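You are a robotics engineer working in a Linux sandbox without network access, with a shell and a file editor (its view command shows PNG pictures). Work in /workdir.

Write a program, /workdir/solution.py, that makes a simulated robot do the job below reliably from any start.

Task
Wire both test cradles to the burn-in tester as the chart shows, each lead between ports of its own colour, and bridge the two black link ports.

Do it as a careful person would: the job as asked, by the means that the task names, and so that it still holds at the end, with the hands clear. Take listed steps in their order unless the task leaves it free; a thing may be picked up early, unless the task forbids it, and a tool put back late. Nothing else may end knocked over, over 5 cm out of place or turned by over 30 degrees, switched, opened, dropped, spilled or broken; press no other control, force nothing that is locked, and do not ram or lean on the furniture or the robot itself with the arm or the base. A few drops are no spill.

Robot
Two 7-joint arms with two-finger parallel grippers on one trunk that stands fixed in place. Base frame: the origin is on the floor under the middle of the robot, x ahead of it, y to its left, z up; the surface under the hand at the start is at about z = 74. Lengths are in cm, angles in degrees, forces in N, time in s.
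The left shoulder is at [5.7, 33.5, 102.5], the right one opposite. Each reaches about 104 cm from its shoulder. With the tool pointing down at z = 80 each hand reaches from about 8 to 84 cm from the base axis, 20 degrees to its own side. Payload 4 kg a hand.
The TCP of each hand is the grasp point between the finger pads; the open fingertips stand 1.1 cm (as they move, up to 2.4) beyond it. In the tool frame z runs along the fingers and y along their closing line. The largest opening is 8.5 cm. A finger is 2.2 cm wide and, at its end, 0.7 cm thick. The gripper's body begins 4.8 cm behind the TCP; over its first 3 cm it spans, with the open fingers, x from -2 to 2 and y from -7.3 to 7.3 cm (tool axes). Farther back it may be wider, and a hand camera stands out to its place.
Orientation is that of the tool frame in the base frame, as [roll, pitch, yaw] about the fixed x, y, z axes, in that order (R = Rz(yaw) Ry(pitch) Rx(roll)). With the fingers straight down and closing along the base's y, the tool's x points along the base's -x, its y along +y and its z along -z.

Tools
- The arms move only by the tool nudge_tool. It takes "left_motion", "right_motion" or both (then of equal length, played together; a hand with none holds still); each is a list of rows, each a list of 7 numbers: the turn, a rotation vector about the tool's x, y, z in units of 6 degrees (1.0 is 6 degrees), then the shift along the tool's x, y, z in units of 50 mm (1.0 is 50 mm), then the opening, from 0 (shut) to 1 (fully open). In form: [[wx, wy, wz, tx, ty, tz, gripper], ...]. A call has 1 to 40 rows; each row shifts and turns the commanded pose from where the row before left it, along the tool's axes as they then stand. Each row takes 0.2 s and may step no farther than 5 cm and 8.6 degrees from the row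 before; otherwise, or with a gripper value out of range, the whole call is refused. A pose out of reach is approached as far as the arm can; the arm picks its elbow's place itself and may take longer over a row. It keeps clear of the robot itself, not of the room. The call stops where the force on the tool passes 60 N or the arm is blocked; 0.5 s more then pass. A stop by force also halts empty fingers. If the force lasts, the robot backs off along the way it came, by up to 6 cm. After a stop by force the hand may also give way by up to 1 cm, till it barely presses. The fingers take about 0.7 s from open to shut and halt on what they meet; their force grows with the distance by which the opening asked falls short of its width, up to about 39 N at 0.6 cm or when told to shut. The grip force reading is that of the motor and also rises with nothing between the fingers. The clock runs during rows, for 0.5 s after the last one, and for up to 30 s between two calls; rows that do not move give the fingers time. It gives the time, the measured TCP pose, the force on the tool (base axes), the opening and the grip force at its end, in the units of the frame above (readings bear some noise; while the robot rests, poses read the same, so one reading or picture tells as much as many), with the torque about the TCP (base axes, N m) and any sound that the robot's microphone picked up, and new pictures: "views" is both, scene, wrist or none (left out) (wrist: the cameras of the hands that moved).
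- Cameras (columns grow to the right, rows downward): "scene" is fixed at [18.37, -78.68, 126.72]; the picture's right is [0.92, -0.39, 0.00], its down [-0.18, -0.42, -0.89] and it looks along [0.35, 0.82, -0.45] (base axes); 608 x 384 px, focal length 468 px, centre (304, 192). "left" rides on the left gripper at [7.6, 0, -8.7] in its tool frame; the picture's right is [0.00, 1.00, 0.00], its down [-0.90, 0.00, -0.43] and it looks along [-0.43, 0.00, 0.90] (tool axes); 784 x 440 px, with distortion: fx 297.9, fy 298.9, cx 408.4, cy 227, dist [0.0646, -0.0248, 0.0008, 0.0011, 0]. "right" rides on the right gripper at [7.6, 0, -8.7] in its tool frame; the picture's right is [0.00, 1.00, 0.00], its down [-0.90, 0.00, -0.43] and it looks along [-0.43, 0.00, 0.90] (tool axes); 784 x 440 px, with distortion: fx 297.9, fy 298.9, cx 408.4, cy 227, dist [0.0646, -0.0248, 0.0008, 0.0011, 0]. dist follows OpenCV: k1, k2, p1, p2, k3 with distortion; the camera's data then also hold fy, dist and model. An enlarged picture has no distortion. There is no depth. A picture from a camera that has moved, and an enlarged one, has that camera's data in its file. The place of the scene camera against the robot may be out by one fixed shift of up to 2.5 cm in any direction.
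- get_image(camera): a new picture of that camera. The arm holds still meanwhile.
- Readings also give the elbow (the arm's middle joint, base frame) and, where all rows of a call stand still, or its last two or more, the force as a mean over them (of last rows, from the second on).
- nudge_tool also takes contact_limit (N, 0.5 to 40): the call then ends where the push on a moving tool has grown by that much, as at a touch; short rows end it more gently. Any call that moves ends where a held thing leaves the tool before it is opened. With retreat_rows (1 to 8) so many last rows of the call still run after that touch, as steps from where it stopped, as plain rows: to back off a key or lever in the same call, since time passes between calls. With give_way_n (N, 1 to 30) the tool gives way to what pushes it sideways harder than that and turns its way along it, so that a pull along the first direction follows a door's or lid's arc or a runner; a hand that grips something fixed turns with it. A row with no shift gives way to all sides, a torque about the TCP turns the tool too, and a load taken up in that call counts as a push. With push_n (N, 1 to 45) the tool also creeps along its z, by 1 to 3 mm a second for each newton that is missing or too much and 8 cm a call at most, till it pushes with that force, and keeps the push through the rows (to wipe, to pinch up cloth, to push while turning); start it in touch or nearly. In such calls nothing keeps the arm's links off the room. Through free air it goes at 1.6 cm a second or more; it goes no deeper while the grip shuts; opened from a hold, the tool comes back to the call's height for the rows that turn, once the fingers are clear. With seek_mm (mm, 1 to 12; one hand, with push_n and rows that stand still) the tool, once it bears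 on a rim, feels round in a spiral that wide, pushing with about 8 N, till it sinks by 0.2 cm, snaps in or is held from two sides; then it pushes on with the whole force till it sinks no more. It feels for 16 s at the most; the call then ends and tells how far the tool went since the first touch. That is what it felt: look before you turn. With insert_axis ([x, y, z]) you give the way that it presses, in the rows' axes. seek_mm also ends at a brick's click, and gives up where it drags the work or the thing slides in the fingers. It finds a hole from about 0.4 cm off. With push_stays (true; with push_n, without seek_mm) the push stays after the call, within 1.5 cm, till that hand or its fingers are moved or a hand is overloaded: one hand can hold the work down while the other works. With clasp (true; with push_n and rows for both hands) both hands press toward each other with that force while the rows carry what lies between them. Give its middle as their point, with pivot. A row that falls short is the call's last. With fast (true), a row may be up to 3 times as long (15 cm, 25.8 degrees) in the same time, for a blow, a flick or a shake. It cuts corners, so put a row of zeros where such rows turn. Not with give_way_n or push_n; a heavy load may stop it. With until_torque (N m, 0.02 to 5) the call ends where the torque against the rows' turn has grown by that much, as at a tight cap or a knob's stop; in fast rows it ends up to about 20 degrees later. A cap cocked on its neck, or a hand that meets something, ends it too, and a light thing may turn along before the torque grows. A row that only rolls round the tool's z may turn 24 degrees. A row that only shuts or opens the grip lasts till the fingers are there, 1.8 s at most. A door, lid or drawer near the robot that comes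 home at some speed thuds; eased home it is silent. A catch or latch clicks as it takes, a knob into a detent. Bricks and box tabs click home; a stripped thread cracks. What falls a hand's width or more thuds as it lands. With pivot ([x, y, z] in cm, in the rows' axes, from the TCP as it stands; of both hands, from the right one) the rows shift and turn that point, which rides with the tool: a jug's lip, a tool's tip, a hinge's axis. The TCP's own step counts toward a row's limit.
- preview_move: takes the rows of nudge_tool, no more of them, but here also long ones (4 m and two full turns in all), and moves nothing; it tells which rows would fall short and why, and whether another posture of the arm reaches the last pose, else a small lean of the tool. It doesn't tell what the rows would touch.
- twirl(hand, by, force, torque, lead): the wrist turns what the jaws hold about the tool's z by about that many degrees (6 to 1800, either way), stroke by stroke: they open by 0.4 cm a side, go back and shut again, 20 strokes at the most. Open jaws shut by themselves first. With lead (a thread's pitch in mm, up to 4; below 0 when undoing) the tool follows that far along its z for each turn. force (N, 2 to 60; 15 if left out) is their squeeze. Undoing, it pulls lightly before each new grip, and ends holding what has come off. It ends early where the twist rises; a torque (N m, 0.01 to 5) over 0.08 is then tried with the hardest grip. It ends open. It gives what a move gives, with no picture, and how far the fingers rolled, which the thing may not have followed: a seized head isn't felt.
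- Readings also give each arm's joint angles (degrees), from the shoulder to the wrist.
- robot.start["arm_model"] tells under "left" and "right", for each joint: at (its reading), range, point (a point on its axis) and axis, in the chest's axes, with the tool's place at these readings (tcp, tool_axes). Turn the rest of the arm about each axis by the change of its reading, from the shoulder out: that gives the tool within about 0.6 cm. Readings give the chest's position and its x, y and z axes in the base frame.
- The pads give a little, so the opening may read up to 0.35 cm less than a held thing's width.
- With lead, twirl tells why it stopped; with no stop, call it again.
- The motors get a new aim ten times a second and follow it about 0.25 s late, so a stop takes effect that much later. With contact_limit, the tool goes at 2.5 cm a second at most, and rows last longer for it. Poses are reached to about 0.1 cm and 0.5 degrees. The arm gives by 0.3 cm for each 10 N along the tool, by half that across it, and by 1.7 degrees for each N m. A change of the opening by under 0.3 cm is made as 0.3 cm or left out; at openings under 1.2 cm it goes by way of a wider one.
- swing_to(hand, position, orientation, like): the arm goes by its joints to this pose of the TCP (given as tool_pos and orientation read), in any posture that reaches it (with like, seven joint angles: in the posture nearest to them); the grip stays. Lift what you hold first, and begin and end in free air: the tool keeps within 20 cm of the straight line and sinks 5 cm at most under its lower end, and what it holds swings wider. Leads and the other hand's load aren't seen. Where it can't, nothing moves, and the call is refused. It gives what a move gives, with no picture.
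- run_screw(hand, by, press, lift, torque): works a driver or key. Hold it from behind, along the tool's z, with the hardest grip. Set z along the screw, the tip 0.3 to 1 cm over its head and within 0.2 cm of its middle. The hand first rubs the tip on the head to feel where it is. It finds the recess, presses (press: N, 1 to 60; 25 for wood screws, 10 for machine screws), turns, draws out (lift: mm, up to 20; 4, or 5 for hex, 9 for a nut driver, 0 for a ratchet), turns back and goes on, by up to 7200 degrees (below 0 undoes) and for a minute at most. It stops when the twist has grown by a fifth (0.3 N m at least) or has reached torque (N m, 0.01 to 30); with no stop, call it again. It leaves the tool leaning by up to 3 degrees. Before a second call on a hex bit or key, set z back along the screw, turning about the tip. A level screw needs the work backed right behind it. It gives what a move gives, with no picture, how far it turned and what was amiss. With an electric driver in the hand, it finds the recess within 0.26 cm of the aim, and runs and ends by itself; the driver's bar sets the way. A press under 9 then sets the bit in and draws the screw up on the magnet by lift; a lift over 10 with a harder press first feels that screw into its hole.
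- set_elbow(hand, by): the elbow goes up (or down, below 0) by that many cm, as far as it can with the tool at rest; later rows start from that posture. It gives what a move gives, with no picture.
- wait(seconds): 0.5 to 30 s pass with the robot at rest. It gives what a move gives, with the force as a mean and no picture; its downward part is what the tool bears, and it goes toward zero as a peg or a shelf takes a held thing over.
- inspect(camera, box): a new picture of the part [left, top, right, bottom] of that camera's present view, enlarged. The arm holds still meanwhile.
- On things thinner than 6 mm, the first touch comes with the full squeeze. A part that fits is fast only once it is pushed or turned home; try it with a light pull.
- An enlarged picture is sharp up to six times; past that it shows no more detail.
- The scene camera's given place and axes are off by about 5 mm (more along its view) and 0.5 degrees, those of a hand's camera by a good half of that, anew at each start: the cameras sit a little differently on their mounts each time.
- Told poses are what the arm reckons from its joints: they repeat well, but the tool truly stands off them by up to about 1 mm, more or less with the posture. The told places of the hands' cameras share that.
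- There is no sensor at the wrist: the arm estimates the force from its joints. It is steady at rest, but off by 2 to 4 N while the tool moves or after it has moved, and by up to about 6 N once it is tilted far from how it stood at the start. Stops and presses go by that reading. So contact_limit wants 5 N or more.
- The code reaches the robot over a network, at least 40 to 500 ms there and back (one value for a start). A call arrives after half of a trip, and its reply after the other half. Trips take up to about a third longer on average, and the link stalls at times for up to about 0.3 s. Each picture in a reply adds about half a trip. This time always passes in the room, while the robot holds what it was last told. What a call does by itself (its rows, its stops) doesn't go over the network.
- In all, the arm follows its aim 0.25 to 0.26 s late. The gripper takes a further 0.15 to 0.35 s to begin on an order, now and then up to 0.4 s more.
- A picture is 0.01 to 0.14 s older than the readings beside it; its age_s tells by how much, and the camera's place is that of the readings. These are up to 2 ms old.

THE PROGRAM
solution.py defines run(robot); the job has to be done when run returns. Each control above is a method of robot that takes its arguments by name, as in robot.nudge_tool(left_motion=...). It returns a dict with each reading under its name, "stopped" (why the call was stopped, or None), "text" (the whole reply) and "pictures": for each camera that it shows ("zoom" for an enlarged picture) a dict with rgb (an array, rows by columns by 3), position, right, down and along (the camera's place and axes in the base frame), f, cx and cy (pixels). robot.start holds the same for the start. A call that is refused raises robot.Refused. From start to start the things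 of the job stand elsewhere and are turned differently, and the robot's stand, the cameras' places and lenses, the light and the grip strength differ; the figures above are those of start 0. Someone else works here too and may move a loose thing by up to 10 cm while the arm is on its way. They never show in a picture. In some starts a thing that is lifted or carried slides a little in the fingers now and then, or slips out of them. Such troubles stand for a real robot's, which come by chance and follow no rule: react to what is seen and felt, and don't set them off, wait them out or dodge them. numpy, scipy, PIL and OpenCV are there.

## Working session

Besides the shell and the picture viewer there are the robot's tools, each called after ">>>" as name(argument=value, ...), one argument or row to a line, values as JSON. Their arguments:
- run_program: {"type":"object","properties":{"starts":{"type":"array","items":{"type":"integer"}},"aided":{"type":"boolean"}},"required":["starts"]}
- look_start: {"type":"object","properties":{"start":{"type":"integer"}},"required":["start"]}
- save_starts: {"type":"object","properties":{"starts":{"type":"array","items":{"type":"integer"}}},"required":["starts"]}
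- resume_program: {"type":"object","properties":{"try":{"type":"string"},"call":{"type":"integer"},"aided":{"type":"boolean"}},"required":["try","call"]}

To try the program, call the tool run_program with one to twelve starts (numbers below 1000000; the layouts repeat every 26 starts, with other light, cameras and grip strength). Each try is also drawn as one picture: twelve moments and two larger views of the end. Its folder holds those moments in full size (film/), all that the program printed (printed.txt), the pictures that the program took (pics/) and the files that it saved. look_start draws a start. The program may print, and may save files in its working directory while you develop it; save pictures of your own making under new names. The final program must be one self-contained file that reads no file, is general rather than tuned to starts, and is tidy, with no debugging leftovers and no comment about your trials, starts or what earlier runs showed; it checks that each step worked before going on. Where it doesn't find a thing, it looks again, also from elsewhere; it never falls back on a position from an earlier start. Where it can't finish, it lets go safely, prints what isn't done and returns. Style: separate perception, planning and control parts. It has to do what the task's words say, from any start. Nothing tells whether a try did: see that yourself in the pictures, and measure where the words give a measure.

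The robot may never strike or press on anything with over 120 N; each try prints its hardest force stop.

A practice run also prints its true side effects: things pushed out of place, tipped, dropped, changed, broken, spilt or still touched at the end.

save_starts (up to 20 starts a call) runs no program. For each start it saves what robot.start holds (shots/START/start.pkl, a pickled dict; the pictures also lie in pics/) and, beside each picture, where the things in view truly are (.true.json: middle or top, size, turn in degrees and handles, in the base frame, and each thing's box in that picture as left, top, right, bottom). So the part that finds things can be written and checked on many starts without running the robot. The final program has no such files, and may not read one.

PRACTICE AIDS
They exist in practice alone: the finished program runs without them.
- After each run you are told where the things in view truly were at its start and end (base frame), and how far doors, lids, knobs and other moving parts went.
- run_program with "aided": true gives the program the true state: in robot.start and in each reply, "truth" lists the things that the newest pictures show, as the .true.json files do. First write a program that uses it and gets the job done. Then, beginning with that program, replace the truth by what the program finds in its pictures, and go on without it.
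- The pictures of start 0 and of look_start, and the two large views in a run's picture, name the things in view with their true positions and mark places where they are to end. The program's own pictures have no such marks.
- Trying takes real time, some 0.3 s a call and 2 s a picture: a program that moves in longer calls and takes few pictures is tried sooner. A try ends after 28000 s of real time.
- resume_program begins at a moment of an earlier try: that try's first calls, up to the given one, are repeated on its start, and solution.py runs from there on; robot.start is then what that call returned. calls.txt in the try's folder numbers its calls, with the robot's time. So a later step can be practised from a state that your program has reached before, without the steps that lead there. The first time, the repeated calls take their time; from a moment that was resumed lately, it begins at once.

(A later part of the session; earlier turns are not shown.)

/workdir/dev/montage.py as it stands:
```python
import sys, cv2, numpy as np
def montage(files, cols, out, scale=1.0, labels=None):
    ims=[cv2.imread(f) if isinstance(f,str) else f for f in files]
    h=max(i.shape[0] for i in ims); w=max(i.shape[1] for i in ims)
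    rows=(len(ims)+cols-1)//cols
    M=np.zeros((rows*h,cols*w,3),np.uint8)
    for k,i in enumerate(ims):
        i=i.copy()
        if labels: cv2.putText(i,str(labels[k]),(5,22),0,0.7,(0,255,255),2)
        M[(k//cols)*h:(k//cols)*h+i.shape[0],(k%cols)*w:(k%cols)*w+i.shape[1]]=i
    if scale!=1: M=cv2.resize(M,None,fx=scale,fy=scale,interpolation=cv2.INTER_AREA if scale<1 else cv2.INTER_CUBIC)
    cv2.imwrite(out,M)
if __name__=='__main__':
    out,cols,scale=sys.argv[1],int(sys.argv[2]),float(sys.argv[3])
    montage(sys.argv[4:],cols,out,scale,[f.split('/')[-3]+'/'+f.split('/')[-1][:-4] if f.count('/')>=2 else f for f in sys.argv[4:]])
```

```bash
cd /workdir/dev; ls; cat hooks.py; cat t21.py; cat off.py; cat sum.py
```

```text
base.py
build.sh
cam.py
hooks.py
lg.sh
montage.py
off.py
pick.py
show.sh
story.py
sum.py
t1.py
t10.py
t11.py
t12.py
t13.py
t14.py
t15.py
t16.py
t17.py
t18.py
t19.py
t2.py
t20.py
t21.py
t3.py
t4.py
t5.py
t6.py
t7.py
t8.py
t9.py
x1.py
x2.py


# ---- development hooks ----
import pickle, time, os, sys, traceback
_log = open('log.txt', 'w')
def LOG(*a):
    print(*[np.round(x, 2).tolist() if isinstance(x, np.ndarray) else (round(float(x), 2) if isinstance(x, (float, np.floating)) else x) for x in a], file=_log, flush=True)
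_n = [0]; _calls = [0]
_vi = View.__init__
def _view_init(self, picture, camera, tool, opening):
    _vi(self, picture, camera, tool, opening); self.index = _n[0]; _n[0] += 1
    with open('views.pkl', 'ab') as f: pickle.dump((self.index, camera.mount_error, camera.table_colour, tool.p, tool.R, opening), f)
View.__init__ = _view_init
_pl = Arm._play
def _play(self, rows, **o):
    before = self.reply; ok = _pl(self, rows, **o)
    if self.reply is before: LOG('NOTE REFUSED')
    pass; r = self.reply; h = self.hand
    extra = [l for l in r['text'].split('\n') if l and not l.startswith(('left', 'right', 'chest', 'clock'))]
    LOG('   mv', h[0], 't', r['clock'], len(rows), o, r[h + '_tool_pos'], r[h + '_orientation'], 'F', r[h + '_ft_force'], 'w', self.width, 'j7', r[h + '_joint angles'][6], extra)
    return ok
Arm._play = _play
_rs = read_scene
def read_scene(views, rig, low, high, doubt):
    t = time.time(); sc = _rs(views, rig, low, high, doubt)
    with open('scenes.pkl', 'ab') as f: pickle.dump(([v.index for v in views], rig.ports, low, high, doubt), f)
    LOG('SCENE', views[0].index, 'cpu', time.time() - t, 'wall', int(_wall()), ' '.join('%s%s(%.1f,%.1f,%.1f|%d q%.2f%s)' % (COLOUR_NAME[p.colour][:3], '' if p.port is None else p.port, *(p.pose.p - [0, 0, 74]), p.pose.yaw, p.quality, '' if p.partner else ' single') for p in sc.plugs if p.port is None))
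    return sc
def _wall(): return os.fstat(_log.fileno()).st_mtime % 100000
_ps = Planner.steps
def _steps(self, scene, home):
    t = time.time(); r = _ps(self, scene, home); LOG('  plan cpu', time.time() - t, len(r))
    with open('plans.pkl', 'ab') as f: pickle.dump((_n[0], self.clutter, set(home), self.hand), f)
    return r
Planner.steps = _steps
import os; os.environ['OMP_NUM_THREADS']=os.environ['OPENBLAS_NUM_THREADS']='1'
from off import *
import re,multiprocessing as mp
# seated plug readings: last scene of each hand (all home), also with the rig shifted; and the zoom views after a snap
def job(n):
    cv2.setNumThreads(1); R=Run(n); out={0:[],0.6:[],1.2:[]}; z=[]
    for hand in 'lr':
        sc=[s for s in R.S if (s[2][1]-np.mean(s[1][:,1])<-30)==(hand=='r')]; views,rig,*_=R.args(sc[-1][0][0])
        for sh in out:
            rg=Rig(rig.ports+sh*rig.inward)
            for port in (range(10) if hand=='l' else range(8,18)): out[sh].append(rg.shortfall(port,fit_seated_plug(best_views(views,rg.seat(port).p),rg,port).pose)-sh)
    for l in open(f'/workdir/runs/{n}/log.txt'):
        if l.startswith('SCENE'): rig=Rig(next(s for s in R.S if s[0][0]==int(l.split()[1]))[1])
        if l.startswith('  HOME'): port=int(l.split()[1]); snap=l.split()[3]=='True'
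        if l.startswith('  relaxed'):
            i=int(l.split()[1]); felt=float(l.split()[2])
            if snap and len(z)<18 or felt>0.6: z.append((i,felt,float(l.split()[3]),rig.shortfall(port,fit_seated_plug([R.view(i)],rig,port).pose),snap))
    return n,out,np.array(z)
with mp.Pool(2) as P:
    Z=[]
    for n,out,z in P.map(job,[d.split('/')[-1] for pre in sys.argv[1:] for d in sorted(glob.glob(f'/workdir/runs/{pre}*'))],1):
        print(n[-3:],*['%.2f %.2f %.2f |'%tuple(np.percentile(v,[0,50,100])) for v in out.values()],'zoom old %.2f %.2f new %.2f %.2f'%(*np.percentile(z[z[:,4]>0,2],[0,100]),*np.percentile(z[z[:,4]>0,3],[0,100])),z[z[:,4]==0,:4].round(2).tolist()[:3])
import sys,glob,json,os,time
sys.path.insert(0,'/workdir/dev')
import cam as _cam
from montage import montage
LOG=lambda *a:None; _n=[0]
for _f in sorted(glob.glob('/workdir/src/*.py')): exec(compile(open(_f).read(),_f,'exec'))
np.set_printoptions(precision=2,suppress=True,linewidth=160)
def files(run): return [f for f in sorted(glob.glob(f'/workdir/runs/{run}/pics/*.png'),key=lambda f:(int(f.split('/')[-1].split('_')[0]),f)) if '/000_' not in f]
_a=np.radians(25.53)
MOUNT=Pose([7.6,0,-8.69],np.array([[0,1,0],[-np.cos(_a),0,-np.sin(_a)],[-np.sin(_a),0,np.cos(_a)]]).T)
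def mkview(f,camera,opening=8.5):
    p=_cam.load(f); told=Pose(p['position'],np.column_stack([p['right'],p['down'],p['along']]))
    return View(p,camera,told@MOUNT.inverse(),opening)
PAL=np.zeros((256,3),np.uint8); PAL[0]=(200,200,200); PAL[1]=(0,0,255);PAL[2]=(255,0,0);PAL[3]=(0,180,0);PAL[4]=(0,220,255);PAL[5]=(0,0,0);PAL[9]=(255,0,255)
def bgr(v): return np.ascontiguousarray((v.rgb*140).clip(0,255).astype(np.uint8)[:,:,::-1])
def calib006(s):
    F=files(f'006_start{s}'); cams={'left':Camera(),'right':Camera()}
    rig0=find_rig(mkview(F[0],cams['left'])); out={}
    for h,o in(('left',1),('right',12)):
        if h=='right': mkview(F[20],cams[h])
        vs=[mkview(f,cams[h]) for f in F[o:o+7]]
        e,rig,sup=calibrate(vs,rig0); cams[h].mount_error=e
        out[h]=(cams[h],rig,sup,F[o:o+11])
    return out
def draw_scene(sc,rig,low,high,clutter=None,res=12):
    W,H=int((high[1]-low[1])*res),int((high[0]-low[0])*res); im=np.full((H,W,3),225,np.uint8)
    px=lambda P:np.column_stack([(high[1]-P[:,1])*res,(high[0]-P[:,0])*res]).astype(int)
    P=sc.cords[np.argsort(sc.cords[:,2])]
    if clutter is not None:
        for q in px(clutter): cv2.circle(im,tuple(q),2,(200,120,200),-1)
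    for q,p in zip(px(P),P):
        c=cv2.applyColorMap(np.uint8([[np.clip((p[2]-rig.table)/5*255,0,255)]]),cv2.COLORMAP_JET)[0,0]
        cv2.rectangle(im,tuple(q-1),tuple(q+1),tuple(map(int,c)),-1)
    for q in px(rig.ports): cv2.circle(im,tuple(q),3,(0,0,0),1)
    for p in sc.plugs:
        o=px(p.pose.to_world([[1.4,.65,0],[1.4,0,0],[3,0,0],[1.4,0,0],[1.4,-.65,0],[-1.4,-.65,0],[-1.4,.65,0]])); cv2.polylines(im,[o.astype(np.int32)],True,(255,0,255),1)
        if p.partner is not None: cv2.line(im,*map(tuple,px(np.array([p.pose.p,p.partner.pose.p]))),(255,200,0),1)
    return im
import pickle
def _loadall(f):
    out=[]
    with open(f,'rb') as fh:
        while True:
            try: out.append(pickle.load(fh))
            except EOFError: return out
class Run:
    def __init__(s,name):
        s.name=name; d=f'/workdir/runs/{name}'; s.F=files(name); s.V=_loadall(d+'/views.pkl'); s.S=_loadall(d+'/scenes.pkl')
    def view(s,i):
        _,e,tc,p,R,o=s.V[i]; v=View(_cam.load(s.F[i]),Camera(e,tc),Pose(p,R),o); v.index=i; return v
    def args(s,first):
        idx,ports,low,high,plugged=next(x for x in s.S if x[0][0]==first)
        return [s.view(i) for i in idx],Rig(ports),low,high,plugged
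def topview(v,rig,yc,hw=22,res=11,z=0.6,xr=(-32,4)):
    xs=rig.frame.p[0]+np.arange(xr[1],xr[0],-1/res); ys=np.arange(yc+hw,yc-hw,-1/res)
    X,Y=np.meshgrid(xs,ys,indexing='ij')
    return np.ascontiguousarray(sample(bgr(v),v.project(np.stack([X,Y,np.full_like(X,rig.table+z)],-1))))
import sys,glob,re
# sum.py prefix [-v] : steps and anything unusual (only unusual steps without -v)
V='-v' in sys.argv
for d in sorted(glob.glob(f'/workdir/runs/{sys.argv[1]}*')):
    rows=[]; first=None; t=0; n=0; slides=0; w0=w1=None; last=''
    for l in open(d+'/log.txt'):
        l=l.rstrip()
        if l.startswith('   mv'): t=float(l.split()[3])
        if l.startswith('SCENE'):
            first=l.split()[1]; w1=int(l.split()[5]); w0=w0 or w1
        elif l.startswith('STEP'):
            m=re.match(r'STEP (\w+) \[(.*?), (.*?), (.*?)\] (\S+) port (\S+) cost (\S+) (\S+) open (\S+) tip (\S+) entry (.*) place \[(.*?), (.*?), .* rank (\d+)',l)
            c,x,y,z,yaw,port,cost,gc,op,tip,en,px,py,rank=m.groups(); n+=1; slides+=port=='None'
            rows.append([f'{first} {c[:3]}({float(x):.0f},{float(y):.0f}|{yaw})>'+(port if port!="None" else f'({float(px):.0f},{float(py):.0f})')+f' g{float(gc):.1f}'+('' if en=='None' else ' e'+re.sub(r'(\.\d)\d',r'\1',en.replace(', 0.0]',']').replace(' ','')))+(" TOW" if "tow True" in l else "")+(f" r{rank}" if rank!='0' else ''),''])
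        elif not rows: continue
        elif l.startswith('  ready'):
            m=re.search(r'q (\S+) \[(.*?), (.*?),',l)
            if m and (float(m[1])<0.55 or abs(float(m[2]))>0.4 or abs(float(m[3]))>0.4): rows[-1][1]+=f' rq{m[1]}({m[2]},{m[3]})'
        elif l.startswith('  sight'):
            m=re.search(r'sight (\d+) q (\S+) \[(.*?), (.*?), (.*?)\] \[.*?, (.*?),',l)
            if float(m[2])<0.5 or abs(float(m[3]))>0.3 or abs(float(m[5]))>0.2 or abs(float(m[6]))>3: rows[-1][1]+=f' s{m[1]}q{m[2]}({m[3]},{m[5]},{m[6]})'
        elif l.startswith('  hole None'): rows[-1][1]+=' nohole'
        elif l.startswith('  seek'): rows[-1][1]+=' SEEK'+l.split()[-1]
        elif l.startswith('  HOME'): last=l.split()[3]
        elif l.startswith('  relaxed'):
            p=l.split()
            if abs(float(p[2]))>0.2 or float(p[2])>0.12 or last!='True': rows[-1][1]+=f' home{p[1]}({p[2]},{p[3]}){last[0]}'
        elif l.startswith(('FAILED','NOSTEP','NOTE','OUT (')): rows[-1][1]+=' '+l
        elif 'passed its limit' in l: rows[-1][1]+=' FORCESTOP'
    pr=open(d+'/printed.txt').read().strip().split('\n')[-1][:150] if glob.glob(d+'/printed.txt') else '?'
    print('==',d.split('/')[-1],'L%d'%(int(d.split('start')[-1])%26),n,'steps',slides,'slides','t',t,'wall',w0,w1,pr)
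    for a,b in rows:
        if V or b: print(' ',a+b)
```

```bash
cd /workdir; grep -n -A28 "def fit_seated_plug" /tmp/src_011/c_leads.py; grep -n -A22 "def fit_seated_plug" solution.py; cd dev; cat t17.py; cat story.py; cat pick.py; cat t9.py; cat lg.sh
```

```text
190:def fit_seated_plug(views, rig, port):
191-    """The plug that sticks in this port, be it home or not; the body's rear edge tells how far it is in."""
192-    seat, colour = rig.seat(port), PORT_COLOUR[port]
193-    outs = np.arange(-0.3, 1.7, 0.02)
194-    contrast = np.zeros(len(outs))
195-    for view in views:
196-        points, _ = plug_outline(view, seat)
197-        rear = (abs(points[:, 0] + BODY_HALF_LENGTH) < 0.07) & (abs(points[:, 1]) > 0.4)
198-        for gap in (0.05, 0.12, 0.25):
199-            inside, outside = (seat.to_world(points[rear] * [1, 0.9, 1] + [k, 0, 0]) - outs[:, None, None] * rig.inward
200-                               for k in (gap, -gap))
201-            step = sample(view.strength(colour), view.project(inside)) - sample(view.strength(colour), view.project(outside))
202-            contrast += (step * (view.labels_at(outside) != HIDDEN)).sum(1)
203-    return Plug(colour, seat.shifted(-outs[contrast.argmax()] * rig.inward), port)
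204-
205-
206-def find_seated_plugs(views, colour, voxels, rig):
207-    ports = [port for port, own in enumerate(PORT_COLOUR) if own == colour
208-             and (abs(rig.seat(port).to_local(voxels) + [0.7, 0, 0]) < [0.6, 0.5, 0.5]).all(1).sum() > 50]
209-    return [fit_seated_plug(best_views(views, rig.seat(port).p), rig, port) for port in ports]
210-
211-
212-def fit_held_plug(view, colour, held):
213-    """A plug's pose in the tool's frame, also after it has slid between the pads, and the quality of that fit."""
214-    pose, quality = fit_plug([view], colour, view.tool @ held, HELD_SPREAD)
215-    if quality < 0.55:
216-        for ahead, down, pitch in itertools.product((-0.6, 0.0, 0.6), (0.0, 0.5), (-16.0, 0.0, 16.0)):
217-            guess = (view.tool @ held).nudged([ahead, 0, -down, 0, pitch, 0])
218-            other, share = fit_plug([view], colour, guess, HELD_SPREAD * [1, 1, 2, 1, 3, 1])
592:def fit_seated_plug(views, rig, port):
593-    """The plug that sticks in this port, be it home or not; the body's rear edge tells how far it is in."""
594-    seat, colour = rig.seat(port), PORT_COLOUR[port]
595-    outs = np.arange(-0.3, 1.7, 0.02)
596-    contrast = np.zeros(len(outs))
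597-    for view in views:
598-        points, _ = plug_outline(view, seat)
599-        rear = (abs(points[:, 0] + BODY_HALF_LENGTH) < 0.07) & (abs(points[:, 1]) > 0.4)
600-        for gap in (0.05, 0.12, 0.25):
601-            inside, outside = (seat.to_world(points[rear] * [1, 0.9, 1] + [k, 0, 0]) - outs[:, None, None] * rig.inward
602-                               for k in (gap, -gap))
603-            step = sample(view.strength(colour), view.project(inside)) - sample(view.strength(colour), view.project(outside))
604-            contrast += (step * (view.labels_at(outside) != HIDDEN)).sum(1)
605-    return Plug(colour, seat.shifted(-outs[contrast.argmax()] * rig.inward), port)
606-
607-
608-def find_seated_plugs(views, colour, voxels, rig):
609-    ports = [port for port, own in enumerate(PORT_COLOUR) if own == colour
610-             and (abs(rig.seat(port).to_local(voxels) + [0.7, 0, 0]) < [0.6, 0.5, 0.5]).all(1).sum() > 50]
611-    return [fit_seated_plug(best_views(views, rig.seat(port).p), rig, port) for port in ports]
612-
613-
614-def fit_held_plug(view, colour, held):
from off import *
# t17.py run:first:port ... : seated plug crops with the model outline
ims=[];lab=[]
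for a in sys.argv[1:]:
    n,i,port=a.split(':'); port=int(port); R=Run(n); views,rig,low,high,_=R.args(int(i)); seat=rig.seat(port); vs=best_views(views,seat.p)
    print(a,[round(rig.shortfall(port,fit_seated_plug([v],rig,port).pose),2) for v in vs],round(rig.shortfall(port,fit_seated_plug(vs,rig,port).pose),2),[round(v.brightness,2) for v in vs])
    for v in vs:
        c=v.project(seat.to_world([-1,0,0])); im=cv2.resize(cv2.getRectSubPix(bgr(v),(110,110),tuple(map(float,c-0.5))),None,fx=2,fy=2,interpolation=cv2.INTER_CUBIC)
        st=cv2.resize(cv2.getRectSubPix(v.strength(PORT_COLOUR[port]),(110,110),tuple(map(float,c-0.5))),None,fx=2,fy=2); st=np.dstack([(st*255).astype(np.uint8)]*3)
        pts,_=plug_outline(v,seat)
        for q in (v.project(seat.to_world(pts))-c)*2+110: cv2.circle(st,tuple(q.astype(int)),1,(0,0,255),-1)
        ims+=[im,st]; lab+=[v.index,'']
montage(ims,8,'/workdir/view/m1.png',1,lab)
from off import *
# story.py run [first last] : one top view for each survey
R=Run(sys.argv[1]); a,b=(int(sys.argv[2]),int(sys.argv[3])) if len(sys.argv)>2 else (0,9999); ims=[];lab=[]
for idx,ports,low,high,pl in R.S:
    if not a<=idx[0]<=b: continue
    rig=Rig(ports); s=1 if low[1]-rig.frame.p[1]>-30 else -1; yc=rig.frame.p[1]+s*17
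    i=min(idx,key=lambda i:np.linalg.norm(R.V[i][3][:2]-[rig.frame.p[0]-12,yc]))
    ims.append(topview(R.view(i),rig,yc,22,8.6,1.5,(-27,3))); lab.append(idx[0])
montage(ims,5,'/workdir/view/m1.png',1,lab)
import sys,glob
sys.path.insert(0,'/workdir/dev')
from montage import montage
# pick.py cols scale run:idx,idx ...
files=[];lab=[]
for a in sys.argv[3:]:
    run,idx=a.split(':'); fs=[f for f in sorted(glob.glob(f'/workdir/runs/{run}/pics/*.png'),key=lambda f:(int(f.split('/')[-1].split('_')[0]),f)) if '/000_' not in f]
    for i in idx.split(','):
        ii=range(int(i.split('~')[0]),int(i.split('~')[1])+1) if '~' in i else [int(i)]
        for j in ii: files.append(fs[j]); lab.append(f'{run[4:]}:{j}')
montage(files,int(sys.argv[1]),'/workdir/view/m1.png',float(sys.argv[2]),lab)
from off import *
# t9.py run:first ... : two top views of a survey near a point
ims=[];lab=[]
for a in sys.argv[1:]:
    n,i=a.split(':'); R=Run(n); i=int(i); idx,ports,low,high,_=min(R.S,key=lambda x:abs(x[0][0]-i)); rig=Rig(ports); s=1 if low[1]-rig.frame.p[1]>-30 else -1; yc=rig.frame.p[1]+s*19
    j=min(idx,key=lambda i:np.linalg.norm(R.V[i][3][:2]-[rig.frame.p[0]-7,yc]))
    ims.append(topview(R.view(j),rig,yc,20,11,1.0,(-24,3))); lab.append(f'{n[9:]}:{idx[0]}')
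montage(ims,4,'/workdir/view/m1.png',1,lab)
#!/bin/bash
# lg.sh run : log without moves
grep -v "^   mv" /workdir/runs/$1/log.txt | cut -c1-${2:-260}
```

```bash
cd /workdir/dev; for s in 119 128 118 127 126; do python sum.py 013_start$s; done
```

```text
== 013_start119 L15 69 steps 21 slides t 3030.4 wall 58460 62060 All nine leads are plugged in.
  59 bla(63,9|32)>8 g0.0 NOTE regrip home69(0.51,0.9)T NOTE regrip home70(0.82,0.28)T NOTE regrip home71(0.26,0.46)T NOTE regrip s72q0.7(0.31,0.07,-0.02) home73(0.14,0.14)T
  84 yel(53,21|-19)>3 g3.8 e[-3.1,-2.7] rq0.12(-0.38,0.06) FAILED the plug is not where it was
  91 yel(54,22|48)>3 g1.6 e[1.3,1.4] s98q0.52(0.55,-0.61,-13.05) home100(0.69,1.08)F home102(0.76,1.1)F home104(0.69,1.04)F FAILED the plug did not go home
  105 yel(57,26|30)>3 g1.2 e[-1.0,-0.6] rq0.56(0.83,0.03) FAILED the fingers did not shut on the plug alone
  118 yel(58,26|27)>3 g1.5 e[-0.1,-2.0] FAILED the fingers did not shut on the plug alone
  125 yel(58,26|28)>3 g1.0 e[1.0,-0.6] rq0.73(-0.1,0.65) FAILED the fingers did not shut on the plug alone
  138 yel(59,26|28)>3 g1.8 e[1.4,-2.6] rq0.76(-0.02,0.44) FAILED the fingers did not shut on the plug alone
  151 yel(59,25|19)>3 g0.0 FAILED the fingers did not shut on the plug alone
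  164 yel(59,25|17)>3 g1.0 e[-0.5,1.9] FAILED the fingers did not shut on the plug alone
  177 yel(59,25|22)>3 g1.0 e[-1.8,-0.7] rq0.31(0.76,-0.26) FAILED the plug is not where it was
  184 yel(61,25|20)>3 g0.0 FAILED the fingers did not shut on the plug alone
  197 yel(60,25|24)>3 g1.5 e[-0.8,1.8] rq0.72(0.04,-0.55) FAILED the fingers did not shut on the plug alone
  204 yel(61,25|20)>(60,23) g0.1 NOTE taut False 1.48 [-0.2, 1.7, 1.5]
  210 yel(61,25|21)>3 g1.0 e[-1.9,0.3] rq0.75(0.21,-0.82) FAILED the fingers did not shut on the plug alone
  217 yel(61,24|17)>3 g0.0 rq0.54(0.04,0.09) FAILED the fingers did not shut on the plug alone
  224 yel(61,24|19)>3 g1.0 e[-0.6,1.8] FAILED the fingers did not shut on the plug alone
  237 yel(61,23|19)>3 g1.0 e[-1.9,0.3] FAILED the fingers did not shut on the plug alone
  252 gre(63,-32|-4)>(57,-34) g0.0 NOTE taut False 3.2 [-2.8, 0.1, -0.9]
  344 red(60,-23|-57)>14 g1.6 e[-0.6,1.0] home353(0.13,0.08)T
  386 yel(61,23|15)>3 g1.0 e[0.5,-1.9] FAILED the fingers did not shut on the plug alone
  399 yel(60,23|19)>3 g0.0 FAILED the fingers did not shut on the plug alone
  406 yel(60,23|23)>3 g1.0 e[-0.7,1.8] FAILED the fingers did not shut on the plug alone
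  425 yel(61,22|16)>3 g1.0 e[-1.9,0.4] rq0.56(0.47,-0.09) FAILED the fingers did not shut on the plug alone
  432 yel(61,22|16)>3 g0.0 FAILED the fingers did not shut on the plug alone
  439 yel(61,22|18)>3 g1.0 e[-0.6,1.9] FAILED the fingers did not shut on the plug alone
  446 yel(62,21|16)>3 g1.3 e[1.3,1.4] rq0.0(0.0,0.0) FAILED the plug is not where it was
  453 yel(62,20|6)>3 g1.2 e[-0.1,1.1] rq0.72(0.1,-0.62) FAILED the fingers did not shut on the plug alone
  460 yel(62,19|5)>3 g1.7 e[-1.7,2.4] rq0.73(0.42,-0.48) FAILED the fingers did not shut on the plug alone
  467 yel(63,19|4)>3 g1.4 e[-0.0,1.2] rq0.78(0.1,-0.51) FAILED the fingers did not shut on the plug alone
  474 yel(63,18|0)>3 g2.0 e[-1.5,2.5] rq0.74(0.16,-0.74) FAILED the fingers did not shut on the plug alone
  481 yel(63,17|-4)>3 g2.1 e[0.1,1.9] rq0.8(-0.04,-0.75) FAILED the fingers did not shut on the plug alone
  488 yel(63,17|-1)>3 g3.4 e[-2.0,3.6] rq0.78(0.27,-0.61) FAILED the fingers did not shut on the plug alone
  495 yel(63,16|-11)>3 g3.8 e[1.0,5.4] FAILED the fingers did not shut on the plug alone
  508 yel(55,13|-10)>3 g0.0 FAILED the fingers did not shut on the plug alone
  521 yel(55,13|-8)>3 g1.0 e[-0.7,1.8] SEEK-1.12
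== 013_start128 L24 69 steps 30 slides t 3245.2 wall 58464 62122 All nine leads are plugged in.
  27 gre(62,42|-3)>(58,40) g0.0 NOTE taut False 1.79 [0.8, -1.9, -0.2]
  39 yel(61,23|33)>7 g0.0 SEEK-0.94
  83 red(51,30|-14)>4 g0.0 FAILED the plug was held back on the way
  116 gre(62,42|5)>(56,41) g0.0 NOTE taut False 2.68 [0.3, -0.2, 0.3]
  132 blu(53,25|95)>1 g2.0 e[-1.8,0.8] rq0.54(0.04,-0.32) FAILED the fingers did not shut on the plug alone
  145 blu(53,25|86)>1 g2.1 e[-2.6,-1.3] FAILED the plug was held back on the way
  158 blu(51,26|92)>1 g1.4 FAILED the fingers did not shut on the plug alone
  171 blu(51,26|99)>1 g1.0 e[-1.9,-0.2] FAILED the fingers did not shut on the plug alone
  178 blu(51,26|100)>1 g1.0 e[-0.7,-1.8] rq0.73(0.37,-0.48) FAILED the fingers did not shut on the plug alone
  191 blu(52,26|96)>1 g1.2 e[1.8,-0.8] FAILED the fingers did not shut on the plug alone
  204 blu(48,26|108)>1 g0.0 FAILED the fingers did not shut on the plug alone
  211 blu(48,26|110)>1 g1.0 e[-1.8,-0.6] FAILED the fingers did not shut on the plug alone
  306 red(56,-19|-66)>14 g1.6 e[0.3,2.9] NOTE cord on pin 313 s314q0.62(0.05,-0.04,4.2) SEEK-0.98 FAILED the plug would not come out again
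  316 red(67,-13|0)>14 g0.0 FAILED the fingers did not shut on the plug alone
  322 red(67,-13|0)>14 g0.0 home328(-0.15,0.68)F NOTE regrip home329(-0.31,0.96)F NOTE regrip home330(-0.28,0.34)T
  357 blu(48,26|111)>(50,26) g0.1 NOTE taut False 1.29 [1.1, -0.7, -3.2]
  363 blu(49,26|109)>1 g1.0 e[-0.3,-1.9] rq0.76(0.27,-0.43) FAILED the fingers did not shut on the plug alone
  376 blu(48,27|112)>1 g1.0 e[1.5,-1.2] rq0.75(0.62,0.23) FAILED the fingers did not shut on the plug alone
  383 blu(48,28|111)>1 g1.0 e[-1.8,-0.7] FAILED the fingers did not shut on the plug alone
  390 blu(48,28|111)>1 g0.9 FAILED the fingers did not shut on the plug alone
  421 blu(49,27|108)>1 g1.0 e[1.9,0.6] FAILED the fingers did not shut on the plug alone
  434 blu(49,26|108)>1 g1.0 e[1.4,-1.3] rq0.68(0.59,0.38) FAILED the fingers did not shut on the plug alone
  447 blu(48,25|111)>1 g0.0 FAILED the fingers did not shut on the plug alone
  454 blu(48,25|113)>1 g1.0 e[-0.2,-1.9] rq0.65(0.44,-0.38) FAILED the fingers did not shut on the plug alone
  487 blu(49,27|111)>1 g1.0 e[1.8,0.7] FAILED the fingers did not shut on the plug alone
  494 red(52,30|-9)>4 g1.5 e[-1.9,0.3] SEEK-0.92
  514 blu(52,28|93)>1 g2.3 e[-2.0,-0.1] rq0.52(0.14,0.03) FAILED the fingers did not shut on the plug alone
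== 013_start118 L14 49 steps 31 slides t 2297.1 wall 58472 61419 All nine leads are plugged in.
  9 yel(63,26|-1)>(58,23) g0.0 NOTE taut False 1.78 [-0.2, 0.0, -0.5]
  63 bla(60,9|-18)>9 g0.0 NOTE regrip
  132 gre(60,41|49)>2 g0.0 SEEK-1.02
  296 blu(55,12|58)>(57,11) g0.4 NOTE taut False 0.98 [1.4, 2.4, 0.0]
  302 yel(61,0|20)>17 g2.0 e[-0.7,-0.9] SEEK-0.9
  334 blu(52,14|79)>(50,14) g1.0 e[-0.2,-1.1] NOTE taut False 1.86 [2.4, 1.7, 1.6]
  346 blu(54,13|70)>(55,13) g0.1 NOTE taut False 1.46 [2.0, 2.5, 2.2]
  358 blu(51,14|86)>(49,13) g0.0 NOTE taut False 2.13 [0.2, 1.3, 1.1]
  370 blu(54,13|68)>15 g1.7 e[0.7,-0.9] rq0.82(0.28,0.54)
  380 blu(58,7|91)>11 g2.7 e[-1.2,-0.0] r55 SEEK-0.92 home389(0.18,0.08)T
== 013_start127 L23 49 steps 28 slides t 2231.7 wall 58464 61212 All nine leads are plugged in.
  21 yel(64,33|-13)>(58,31) g0.1 NOTE taut False 1.56 [0.4, 0.5, -2.9]
  27 bla(63,10|-19)>(60,9) g0.1 NOTE taut False 1.42 [1.2, 1.7, -3.4]
  39 yel(63,33|-12)>(57,31) g0.1 NOTE taut False 0.61 [0.3, 0.6, -3.1]
  57 yel(60,28|-11)>7 g0.0 SEEK-0.89 home66(0.13,0.22)T
  67 yel(63,32|50)>3 g2.3 SEEK-0.91 OUT (7, np.float64(0.3))
  77 yel(68,14|0)>7 g0.0 home83(0.16,0.1)F NOTE pull 0.04 12.3 home84(0.13,0.1)F
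  91 red(50,24|2)>4 g0.6 SEEK-1.35 home100(0.16,0.1)T
  111 blu(59,18|-13)>1 g0.0 home120(0.19,0.7)F NOTE regrip home121(-0.19,0.74)F NOTE regrip home122(-0.27,0.34)F NOTE pull 0.06 12.0 home123(-0.26,0.3)F OUT (1, np.float64(0.28)) (7, np.float64(0.38))
  124 blu(63,10|-62)>(58,13) g0.1 NOTE taut False 2.28 [-0.6, 2.1, -0.5] OUT (1, np.float64(0.28)) (7, np.float64(0.36))
  130 bla(59,10|-28)>(58,12) g0.1 OUT (7, np.float64(0.28))
  136 bla(59,11|-22)>(58,10) g0.1 OUT (7, np.float64(0.42))
  142 bla(58,10|-24)>(54,10) g0.1 NOTE taut False 0.89 [-0.3, 2.3, -2.3]
  154 bla(58,10|-23)>(56,14) g0.1 NOTE taut False 0.97 [-0.4, 2.2, -2.0]
  172 blu(62,9|-66)>(62,7) g1.1 e[1.8,-0.7] NOTE taut False 1.04 [-1.3, 1.6, -1.2]
  184 yel(68,14|0)>7 g0.0 home190(0.23,0.08)F NOTE pull 0.23 9.7 home191(0.14,0.12)F OUT (7, np.float64(0.28))
  192 bla(58,10|-25)>(58,12) g1.1 e[0.3,1.9] OUT (7, np.float64(0.34))
  204 blu(62,9|-66)>(61,8) g0.1 r24 NOTE taut False 1.62 [-1.0, 3.8, -1.8] OUT (7, np.float64(0.3))
  278 blu(59,-2|-3)>15 g0.0 FAILED the plug was held back on the way
  301 blu(64,-5|-13)>15 g1.8 e[0.2,1.1] home310(0.28,0.62)F NOTE regrip home311(0.06,0.62)F NOTE regrip home312(0.14,0.64)F NOTE regrip home313(-0.22,0.34)T
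  344 red(62,-18|-46)>14 g1.8 e[1.1,-0.3] rq1.0(0.42,0.13)
  380 gre(55,37|-4)>6 g0.1 OUT (7, np.float64(0.28))
  390 gre(56,41|62)>2 g0.5 OUT (7, np.float64(0.38))
== 013_start126 L22 37 steps 17 slides t 1848.6 wall 58475 60923 All nine leads are plugged in.
  75 red(55,19|-16)>4 g0.2 SEEK-1.2
  117 bla(60,-2|9)>9 g3.0 e[-0.1,-1.1] s124q0.52(0.77,0.16,1.76) home126(0.16,0.8)F NOTE regrip home127(-0.27,0.1)T
  138 yel(54,16|40)>3 g1.3 e[0.4,1.1] s145q0.57(0.22,-0.39,-12.54) home147(-0.25,0.6)F NOTE regrip NOTE regrip
  150 blu(51,5|-1)>5 g2.2 e[-1.5,-2.5] FAILED the plug was held back on the way
  163 blu(51,3|-2)>5 g2.0 e[0.0,1.2] s171q0.52(0.34,-0.34,-8.92) home172(0.01,0.68)F NOTE regrip NOTE snag 0.0 NOTE snag 0.0 NOTE snag -2 NOTE snag 0.0 FORCESTOP FORCESTOP FORCESTOP
  230 blu(56,-7|-1)>11 g0.0 FAILED the plug was held back on the way
  313 gre(52,-37|-67)>16 g0.5 home322(-0.21,0.0)T
```

```bash
cd /workdir/runs; for s in 119 128; do echo == $s; grep -B3 "FAILED the fingers did not shut" 013_start$s/log.txt | grep "^   mv" | awk 'NR%3==1' | grep -o "w [0-9.]* j7" | tr '\n' ' '; echo; done; grep -A14 "^SCENE 151 " 013_start119/log.txt | cut -c1-220; sed -n '/^SCENE 91 /,/^SCENE 105 /p' 013_start119/log.txt | cut -c1-200 | head -70
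```

```text
== 119
w 1.55 j7 w 1.52 j7 w 1.55 j7 w 1.52 j7 w 1.45 j7 w 1.48 j7 w 1.55 j7 w 1.55 j7 w 1.52 j7 w 1.55 j7 w 1.52 j7 w 1.55 j7 w 1.55 j7 w 1.55 j7 w 1.55 j7 w 1.55 j7 w 1.55 j7 w 1.55 j7 w 1.55 j7 w 1.55 j7 w 1.55 j7 w 1.55 j7 w 1.55 j7 w 1.55 j7 w 1.55 j7 w 1.45 j7 
== 128
w 1.55 j7 w 1.55 j7 w 1.55 j7 w 1.55 j7 w 1.55 j7 w 1.51 j7 w 1.51 j7 w 0.0 j7 w 1.51 j7 w 1.51 j7 w 1.51 j7 w 1.51 j7 w 1.51 j7 w 1.51 j7 w 1.55 j7 w 1.55 j7 w 1.51 j7 w 1.51 j7 
SCENE 151 cpu 4.14 wall 59507 blu(61.3,-6.6,0.7|6 q0.94) blu(61.7,-2.6,0.7|6 q0.85) gre(55.2,33.6,0.8|-19 q1.00) gre(57.4,37.1,0.8|-19 q0.99) yel(59.6,-10.3,0.8|1 q0.90 single) yel(59.2,25.0,1.0|18 q0.87)
OUT
  plan cpu 1.81 1264
STEP yellow [59.24, 25.05, 74.96] 19 port 3 cost -14.0 0.0 open 2.6 tip 0.47 entry None place [57.35, 24.43, 74.96] tow False rank 0
   mv l t 824.4 6 {} [57.96, 24.67, 87.47] [-179.8, 3.6, -162.0] F [2.0, -0.9, 0.8] w 2.6 j7 129.2 []
   mv l t 828.6 10 {'contact_limit': 9.0} [58.73, 24.81, 78.35] [-179.9, 3.5, -162.1] F [2.3, -0.7, 3.7] w 2.6 j7 125.2 []
   mv l t 829.7 2 {} [58.74, 24.82, 78.4] [-179.9, 3.5, -162.1] F [2.4, -0.7, 3.6] w 2.6 j7 125.2 []
  ready 157 q 0.95 [-0.07, 0.03, 0.0] 1.36
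   mv l t 831.4 4 {'contact_limit': 9.0} [58.58, 24.89, 76.97] [179.8, 3.7, -160.7] F [1.4, -1.7, 1.4] w 2.6 j7 123.0 []
   mv l t 832.8 2 {} [58.58, 24.9, 76.95] [179.8, 3.7, -160.7] F [1.4, -1.7, 1.5] w 1.45 j7 122.9 []
   mv l t 834.3 2 {} [58.58, 24.9, 76.95] [179.8, 3.7, -160.7] F [1.4, -1.7, 1.4] w 2.08 j7 122.9 []
   mv l t 840.5 14 {'contact_limit': 9.0} [57.78, 24.52, 90.53] [179.9, 3.8, -160.7] F [1.8, -0.6, 2.1] w 2.08 j7 128.8 []
FAILED the fingers did not shut on the plug alone
   mv l t 842.0 4 {} [62.5, 22.24, 93.99] [180.0, -5.3, -179.7] F [-0.3, 0.0, 1.1] w 8.53 j7 152.5 []
   mv l t 844.2 6 {} [64.49, 39.26, 93.99] [-179.8, -4.9, 179.8] F [0.7, 0.5, 2.2] w 8.47 j7 169.9 []
SCENE 91 cpu 2.92 wall 59034 blu(61.3,-6.7,0.7|6 q0.91) blu(61.7,-2.6,0.7|6 q0.85) gre(55.2,33.6,0.7|-19 q0.99) gre(57.3,37.1,0.7|-19 q0.99) yel(54.5,22.3,0.7|47 q0.94) yel(59.6,-10.3,0.7|1 q0.89 sing
OUT
  plan cpu 1.01 1204
STEP yellow [54.5, 22.26, 74.74] 48 port 3 cost -12.38 1.62 open 2.6 tip 0.15 entry [1.35, 1.48, 0.0] place [55.85, 23.74, 74.65] tow False rank 0
   mv l t 486.3 6 {} [55.51, 23.29, 87.3] [179.8, -0.4, -131.8] F [1.0, 0.1, 2.1] w 0.0 j7 103.6 []
   mv l t 491.9 15 {'contact_limit': 9.0} [53.69, 21.46, 78.23] [-179.6, 10.2, -132.2] F [2.1, -1.4, 1.4] w 0.0 j7 84.4 []
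   mv l t 493.4 2 {} [53.72, 21.42, 78.22] [-179.6, 10.1, -132.2] F [2.0, -0.1, 1.2] w 2.6 j7 84.4 []
  ready 97 q 0.94 [0.04, 0.01, 0.0] 0.24
   mv l t 495.1 4 {'contact_limit': 9.0} [54.0, 21.69, 76.67] [179.9, 10.1, -132.3] F [-2.1, 0.0, 3.6] w 2.6 j7 84.1 []
   mv l t 496.7 2 {} [54.0, 21.69, 76.66] [179.9, 10.0, -132.3] F [-1.9, -0.1, 3.6] w 1.27 j7 84.1 []
   mv l t 501.1 11 {'contact_limit': 12.0} [54.55, 22.26, 83.57] [179.9, 10.1, -132.3] F [1.1, -0.5, 1.2] w 1.27 j7 89.9 []
  sight 98 q 0.52 [0.55, -0.13, -0.61] [-0.03, -13.05, 0.17]
   mv l t 507.6 15 {'contact_limit': 12.0} [64.57, 24.46, 80.98] [-179.9, -3.0, 180.0] F [1.8, 0.5, 4.0] w 1.27 j7 151.9 []
  sight 99 q 0.75 [0.06, -0.0, 0.04] [-0.0, -0.34, -0.02]
  hole [393.9, 356.85]
   mv l t 508.9 2 {'contact_limit': 9.0} [65.22, 24.53, 81.02] [179.9, -3.5, 179.6] F [-0.1, -0.9, 2.4] w 1.27 j7 153.1 []
   mv l t 510.7 5 {'contact_limit': 9.0} [66.42, 24.49, 80.93] [179.9, -3.6, -179.9] F [1.1, 1.0, 1.4] w 1.27 j7 153.9 []
  gap -0.66 [1.1, 1.0, 1.4]
   mv l t 513.0 8 {'contact_limit': 34} [66.76, 24.47, 80.94] [179.4, -6.2, 179.9] F [-31.6, 0.6, 8.1] w 1.27 j7 155.9 []
  HOME 3 0.73 False [-31.6, 0.6, 8.1]
   mv l t 514.2 3 {} [66.7, 24.47, 80.86] [179.8, -4.3, 180.0] F [-9.4, -0.4, 2.0] w 1.27 j7 154.7 []
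  relaxed 100 0.69 1.08 [-9.4, -0.4, 2.0]
   mv l t 516.3 6 {} [64.9, 24.53, 80.9] [179.9, -3.5, -179.9] F [4.6, -1.6, 0.6] w 1.27 j7 152.4 []
  sight 101 q 0.8 [-0.05, -0.02, 0.03] [0.0, -0.49, -0.01]
  hole [389.33, 348.75]
   mv l t 517.5 1 {'contact_limit': 9.0} [65.28, 24.47, 80.92] [179.9, -3.5, -179.9] F [1.7, -1.5, 2.8] w 1.27 j7 152.8 []
   mv l t 519.1 5 {'contact_limit': 9.0} [66.38, 24.47, 80.91] [-180.0, -4.2, 179.6] F [1.4, -0.3, 2.0] w 1.27 j7 154.7 []
  gap -0.55 [1.4, -0.3, 2.0]
   mv l t 521.6 8 {'contact_limit': 34} [66.8, 24.49, 80.94] [179.5, -6.7, 179.4] F [-5.0, 0.2, 2.5] w 1.27 j7 156.7 ["stopped in row 8 (left hand): the force on the tool changed by as much as was ask
  HOME 3 0.76 False [-5.0, 0.2, 2.5]
   mv l t 522.4 1 {} [66.8, 24.5, 80.94] [179.6, -6.6, 179.5] F [-2.2, -0.8, 0.6] w 1.27 j7 156.7 []
  relaxed 102 0.76 1.1 [-2.2, -0.8, 0.6]
   mv l t 524.5 6 {} [64.55, 24.6, 80.9] [179.6, -6.6, 179.4] F [2.4, -1.0, 1.2] w 1.27 j7 154.5 []
  sight 103 q 0.8 [-0.03, -0.02, 0.04] [0.0, -0.7, 0.0]
  hole [388.51, 380.96]
   mv l t 525.9 2 {'contact_limit': 9.0} [65.37, 24.4, 80.93] [179.8, -4.7, 179.7] F [0.9, -1.1, 1.0] w 1.27 j7 153.9 []
   mv l t 527.5 5 {'contact_limit': 9.0} [66.46, 24.5, 80.88] [-179.9, -4.4, -179.8] F [-0.6, -3.3, 0.2] w 1.27 j7 154.5 []
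  gap -0.58 [-0.6, -3.3, 0.2]
   mv l t 529.8 8 {'contact_limit': 34} [66.88, 24.5, 80.87] [179.7, -7.3, 179.9] F [-30.6, -0.7, 11.0] w 1.27 j7 156.9 []
  HOME 3 0.74 False [-30.6, -0.7, 11.0]
   mv l t 531.0 3 {} [66.83, 24.49, 80.77] [-180.0, -5.3, -179.9] F [-9.5, -1.9, 3.8] w 1.27 j7 155.5 []
  relaxed 104 0.69 1.04 [-9.5, -1.9, 3.8]
   mv l t 533.3 7 {} [64.93, 24.61, 80.85] [-179.9, -4.5, -179.8] F [2.7, -0.2, -0.1] w 1.27 j7 153.2 []
   mv l t 534.3 2 {} [64.44, 24.52, 80.81] [-179.9, -4.5, -179.8] F [2.3, 0.6, 0.0] w 1.27 j7 152.7 []
   mv l t 539.8 13 {'contact_limit': 18.0} [55.18, 23.19, 83.65] [180.0, 9.8, -132.4] F [2.5, -1.7, 2.3] w 1.27 j7 91.9 []
   mv l t 543.0 9 {'contact_limit': 9.0} [55.22, 23.17, 77.03] [179.9, 9.7, -132.5] F [2.1, -0.8, 3.4] w 1.27 j7 87.2 []
   mv l t 544.5 2 {} [55.21, 23.18, 77.03] [179.9, 9.7, -132.5] F [2.2, -1.2, 3.0] w 1.88 j7 87.2 []
   mv l t 550.6 14 {'contact_limit': 9.0} [53.69, 21.42, 90.52] [180.0, 9.7, -132.5] F [1.0, -1.5, 0.2] w 1.88 j7 93.7 []
FAILED the plug did not go home
   mv l t 552.8 8 {} [62.45, 22.25, 94.04] [179.9, -4.9, -179.6] F [1.2, -0.5, 3.3] w 8.53 j7 153.2 []
   mv l t 554.9 6 {} [64.6, 39.28, 94.0] [180.0, -4.9, -179.9] F [2.4, -1.1, 1.6] w 8.53 j7 170.6 []
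   mv l t 557.0 6 {} [48.37, 31.24, 94.02] [179.9, -4.8, 180.0] F [3.6, -0.1, 0.5] w 8.53 j7 156.9 []
   mv l t 559.1 6 {} [46.52, 14.2, 93.98] [-179.9, -5.3, 180.0] F [2.8, 0.2, 1.7] w 8.53 j7 136.2 []
   mv l t 561.2 6 {} [48.56, -2.79, 94.01] [-179.9, -5.2, 180.0] F [0.4, -1.1, 1.6] w 8.53 j7 124.3 []
   mv l t 563.3 6 {} [63.52, 5.22, 94.07] [179.7, -5.0, -179.9] F [0.7, -0.8, 2.5] w 8.53 j7 144.2 []
SCENE 105 cpu 2.83 wall 59189 blu(61.3,-6.6,0.7|6 q0.91) blu(61.7,-2.6,0.7|6 q0.88) gre(55.2,33.6,0.8|-19 q0.99) gre(57.3,37.1,0.8|-19 q0.98) yel(59.6,-10.3,0.8|0 q0.90 single) yel(57.4,25.7,0.8|30 q0
```

```bash
cd /workdir/dev; python pick.py 4 0.5 013_start119:97~104,157,190,223 013_start128:138,164,210,396,453
```

```text
(no output)
```

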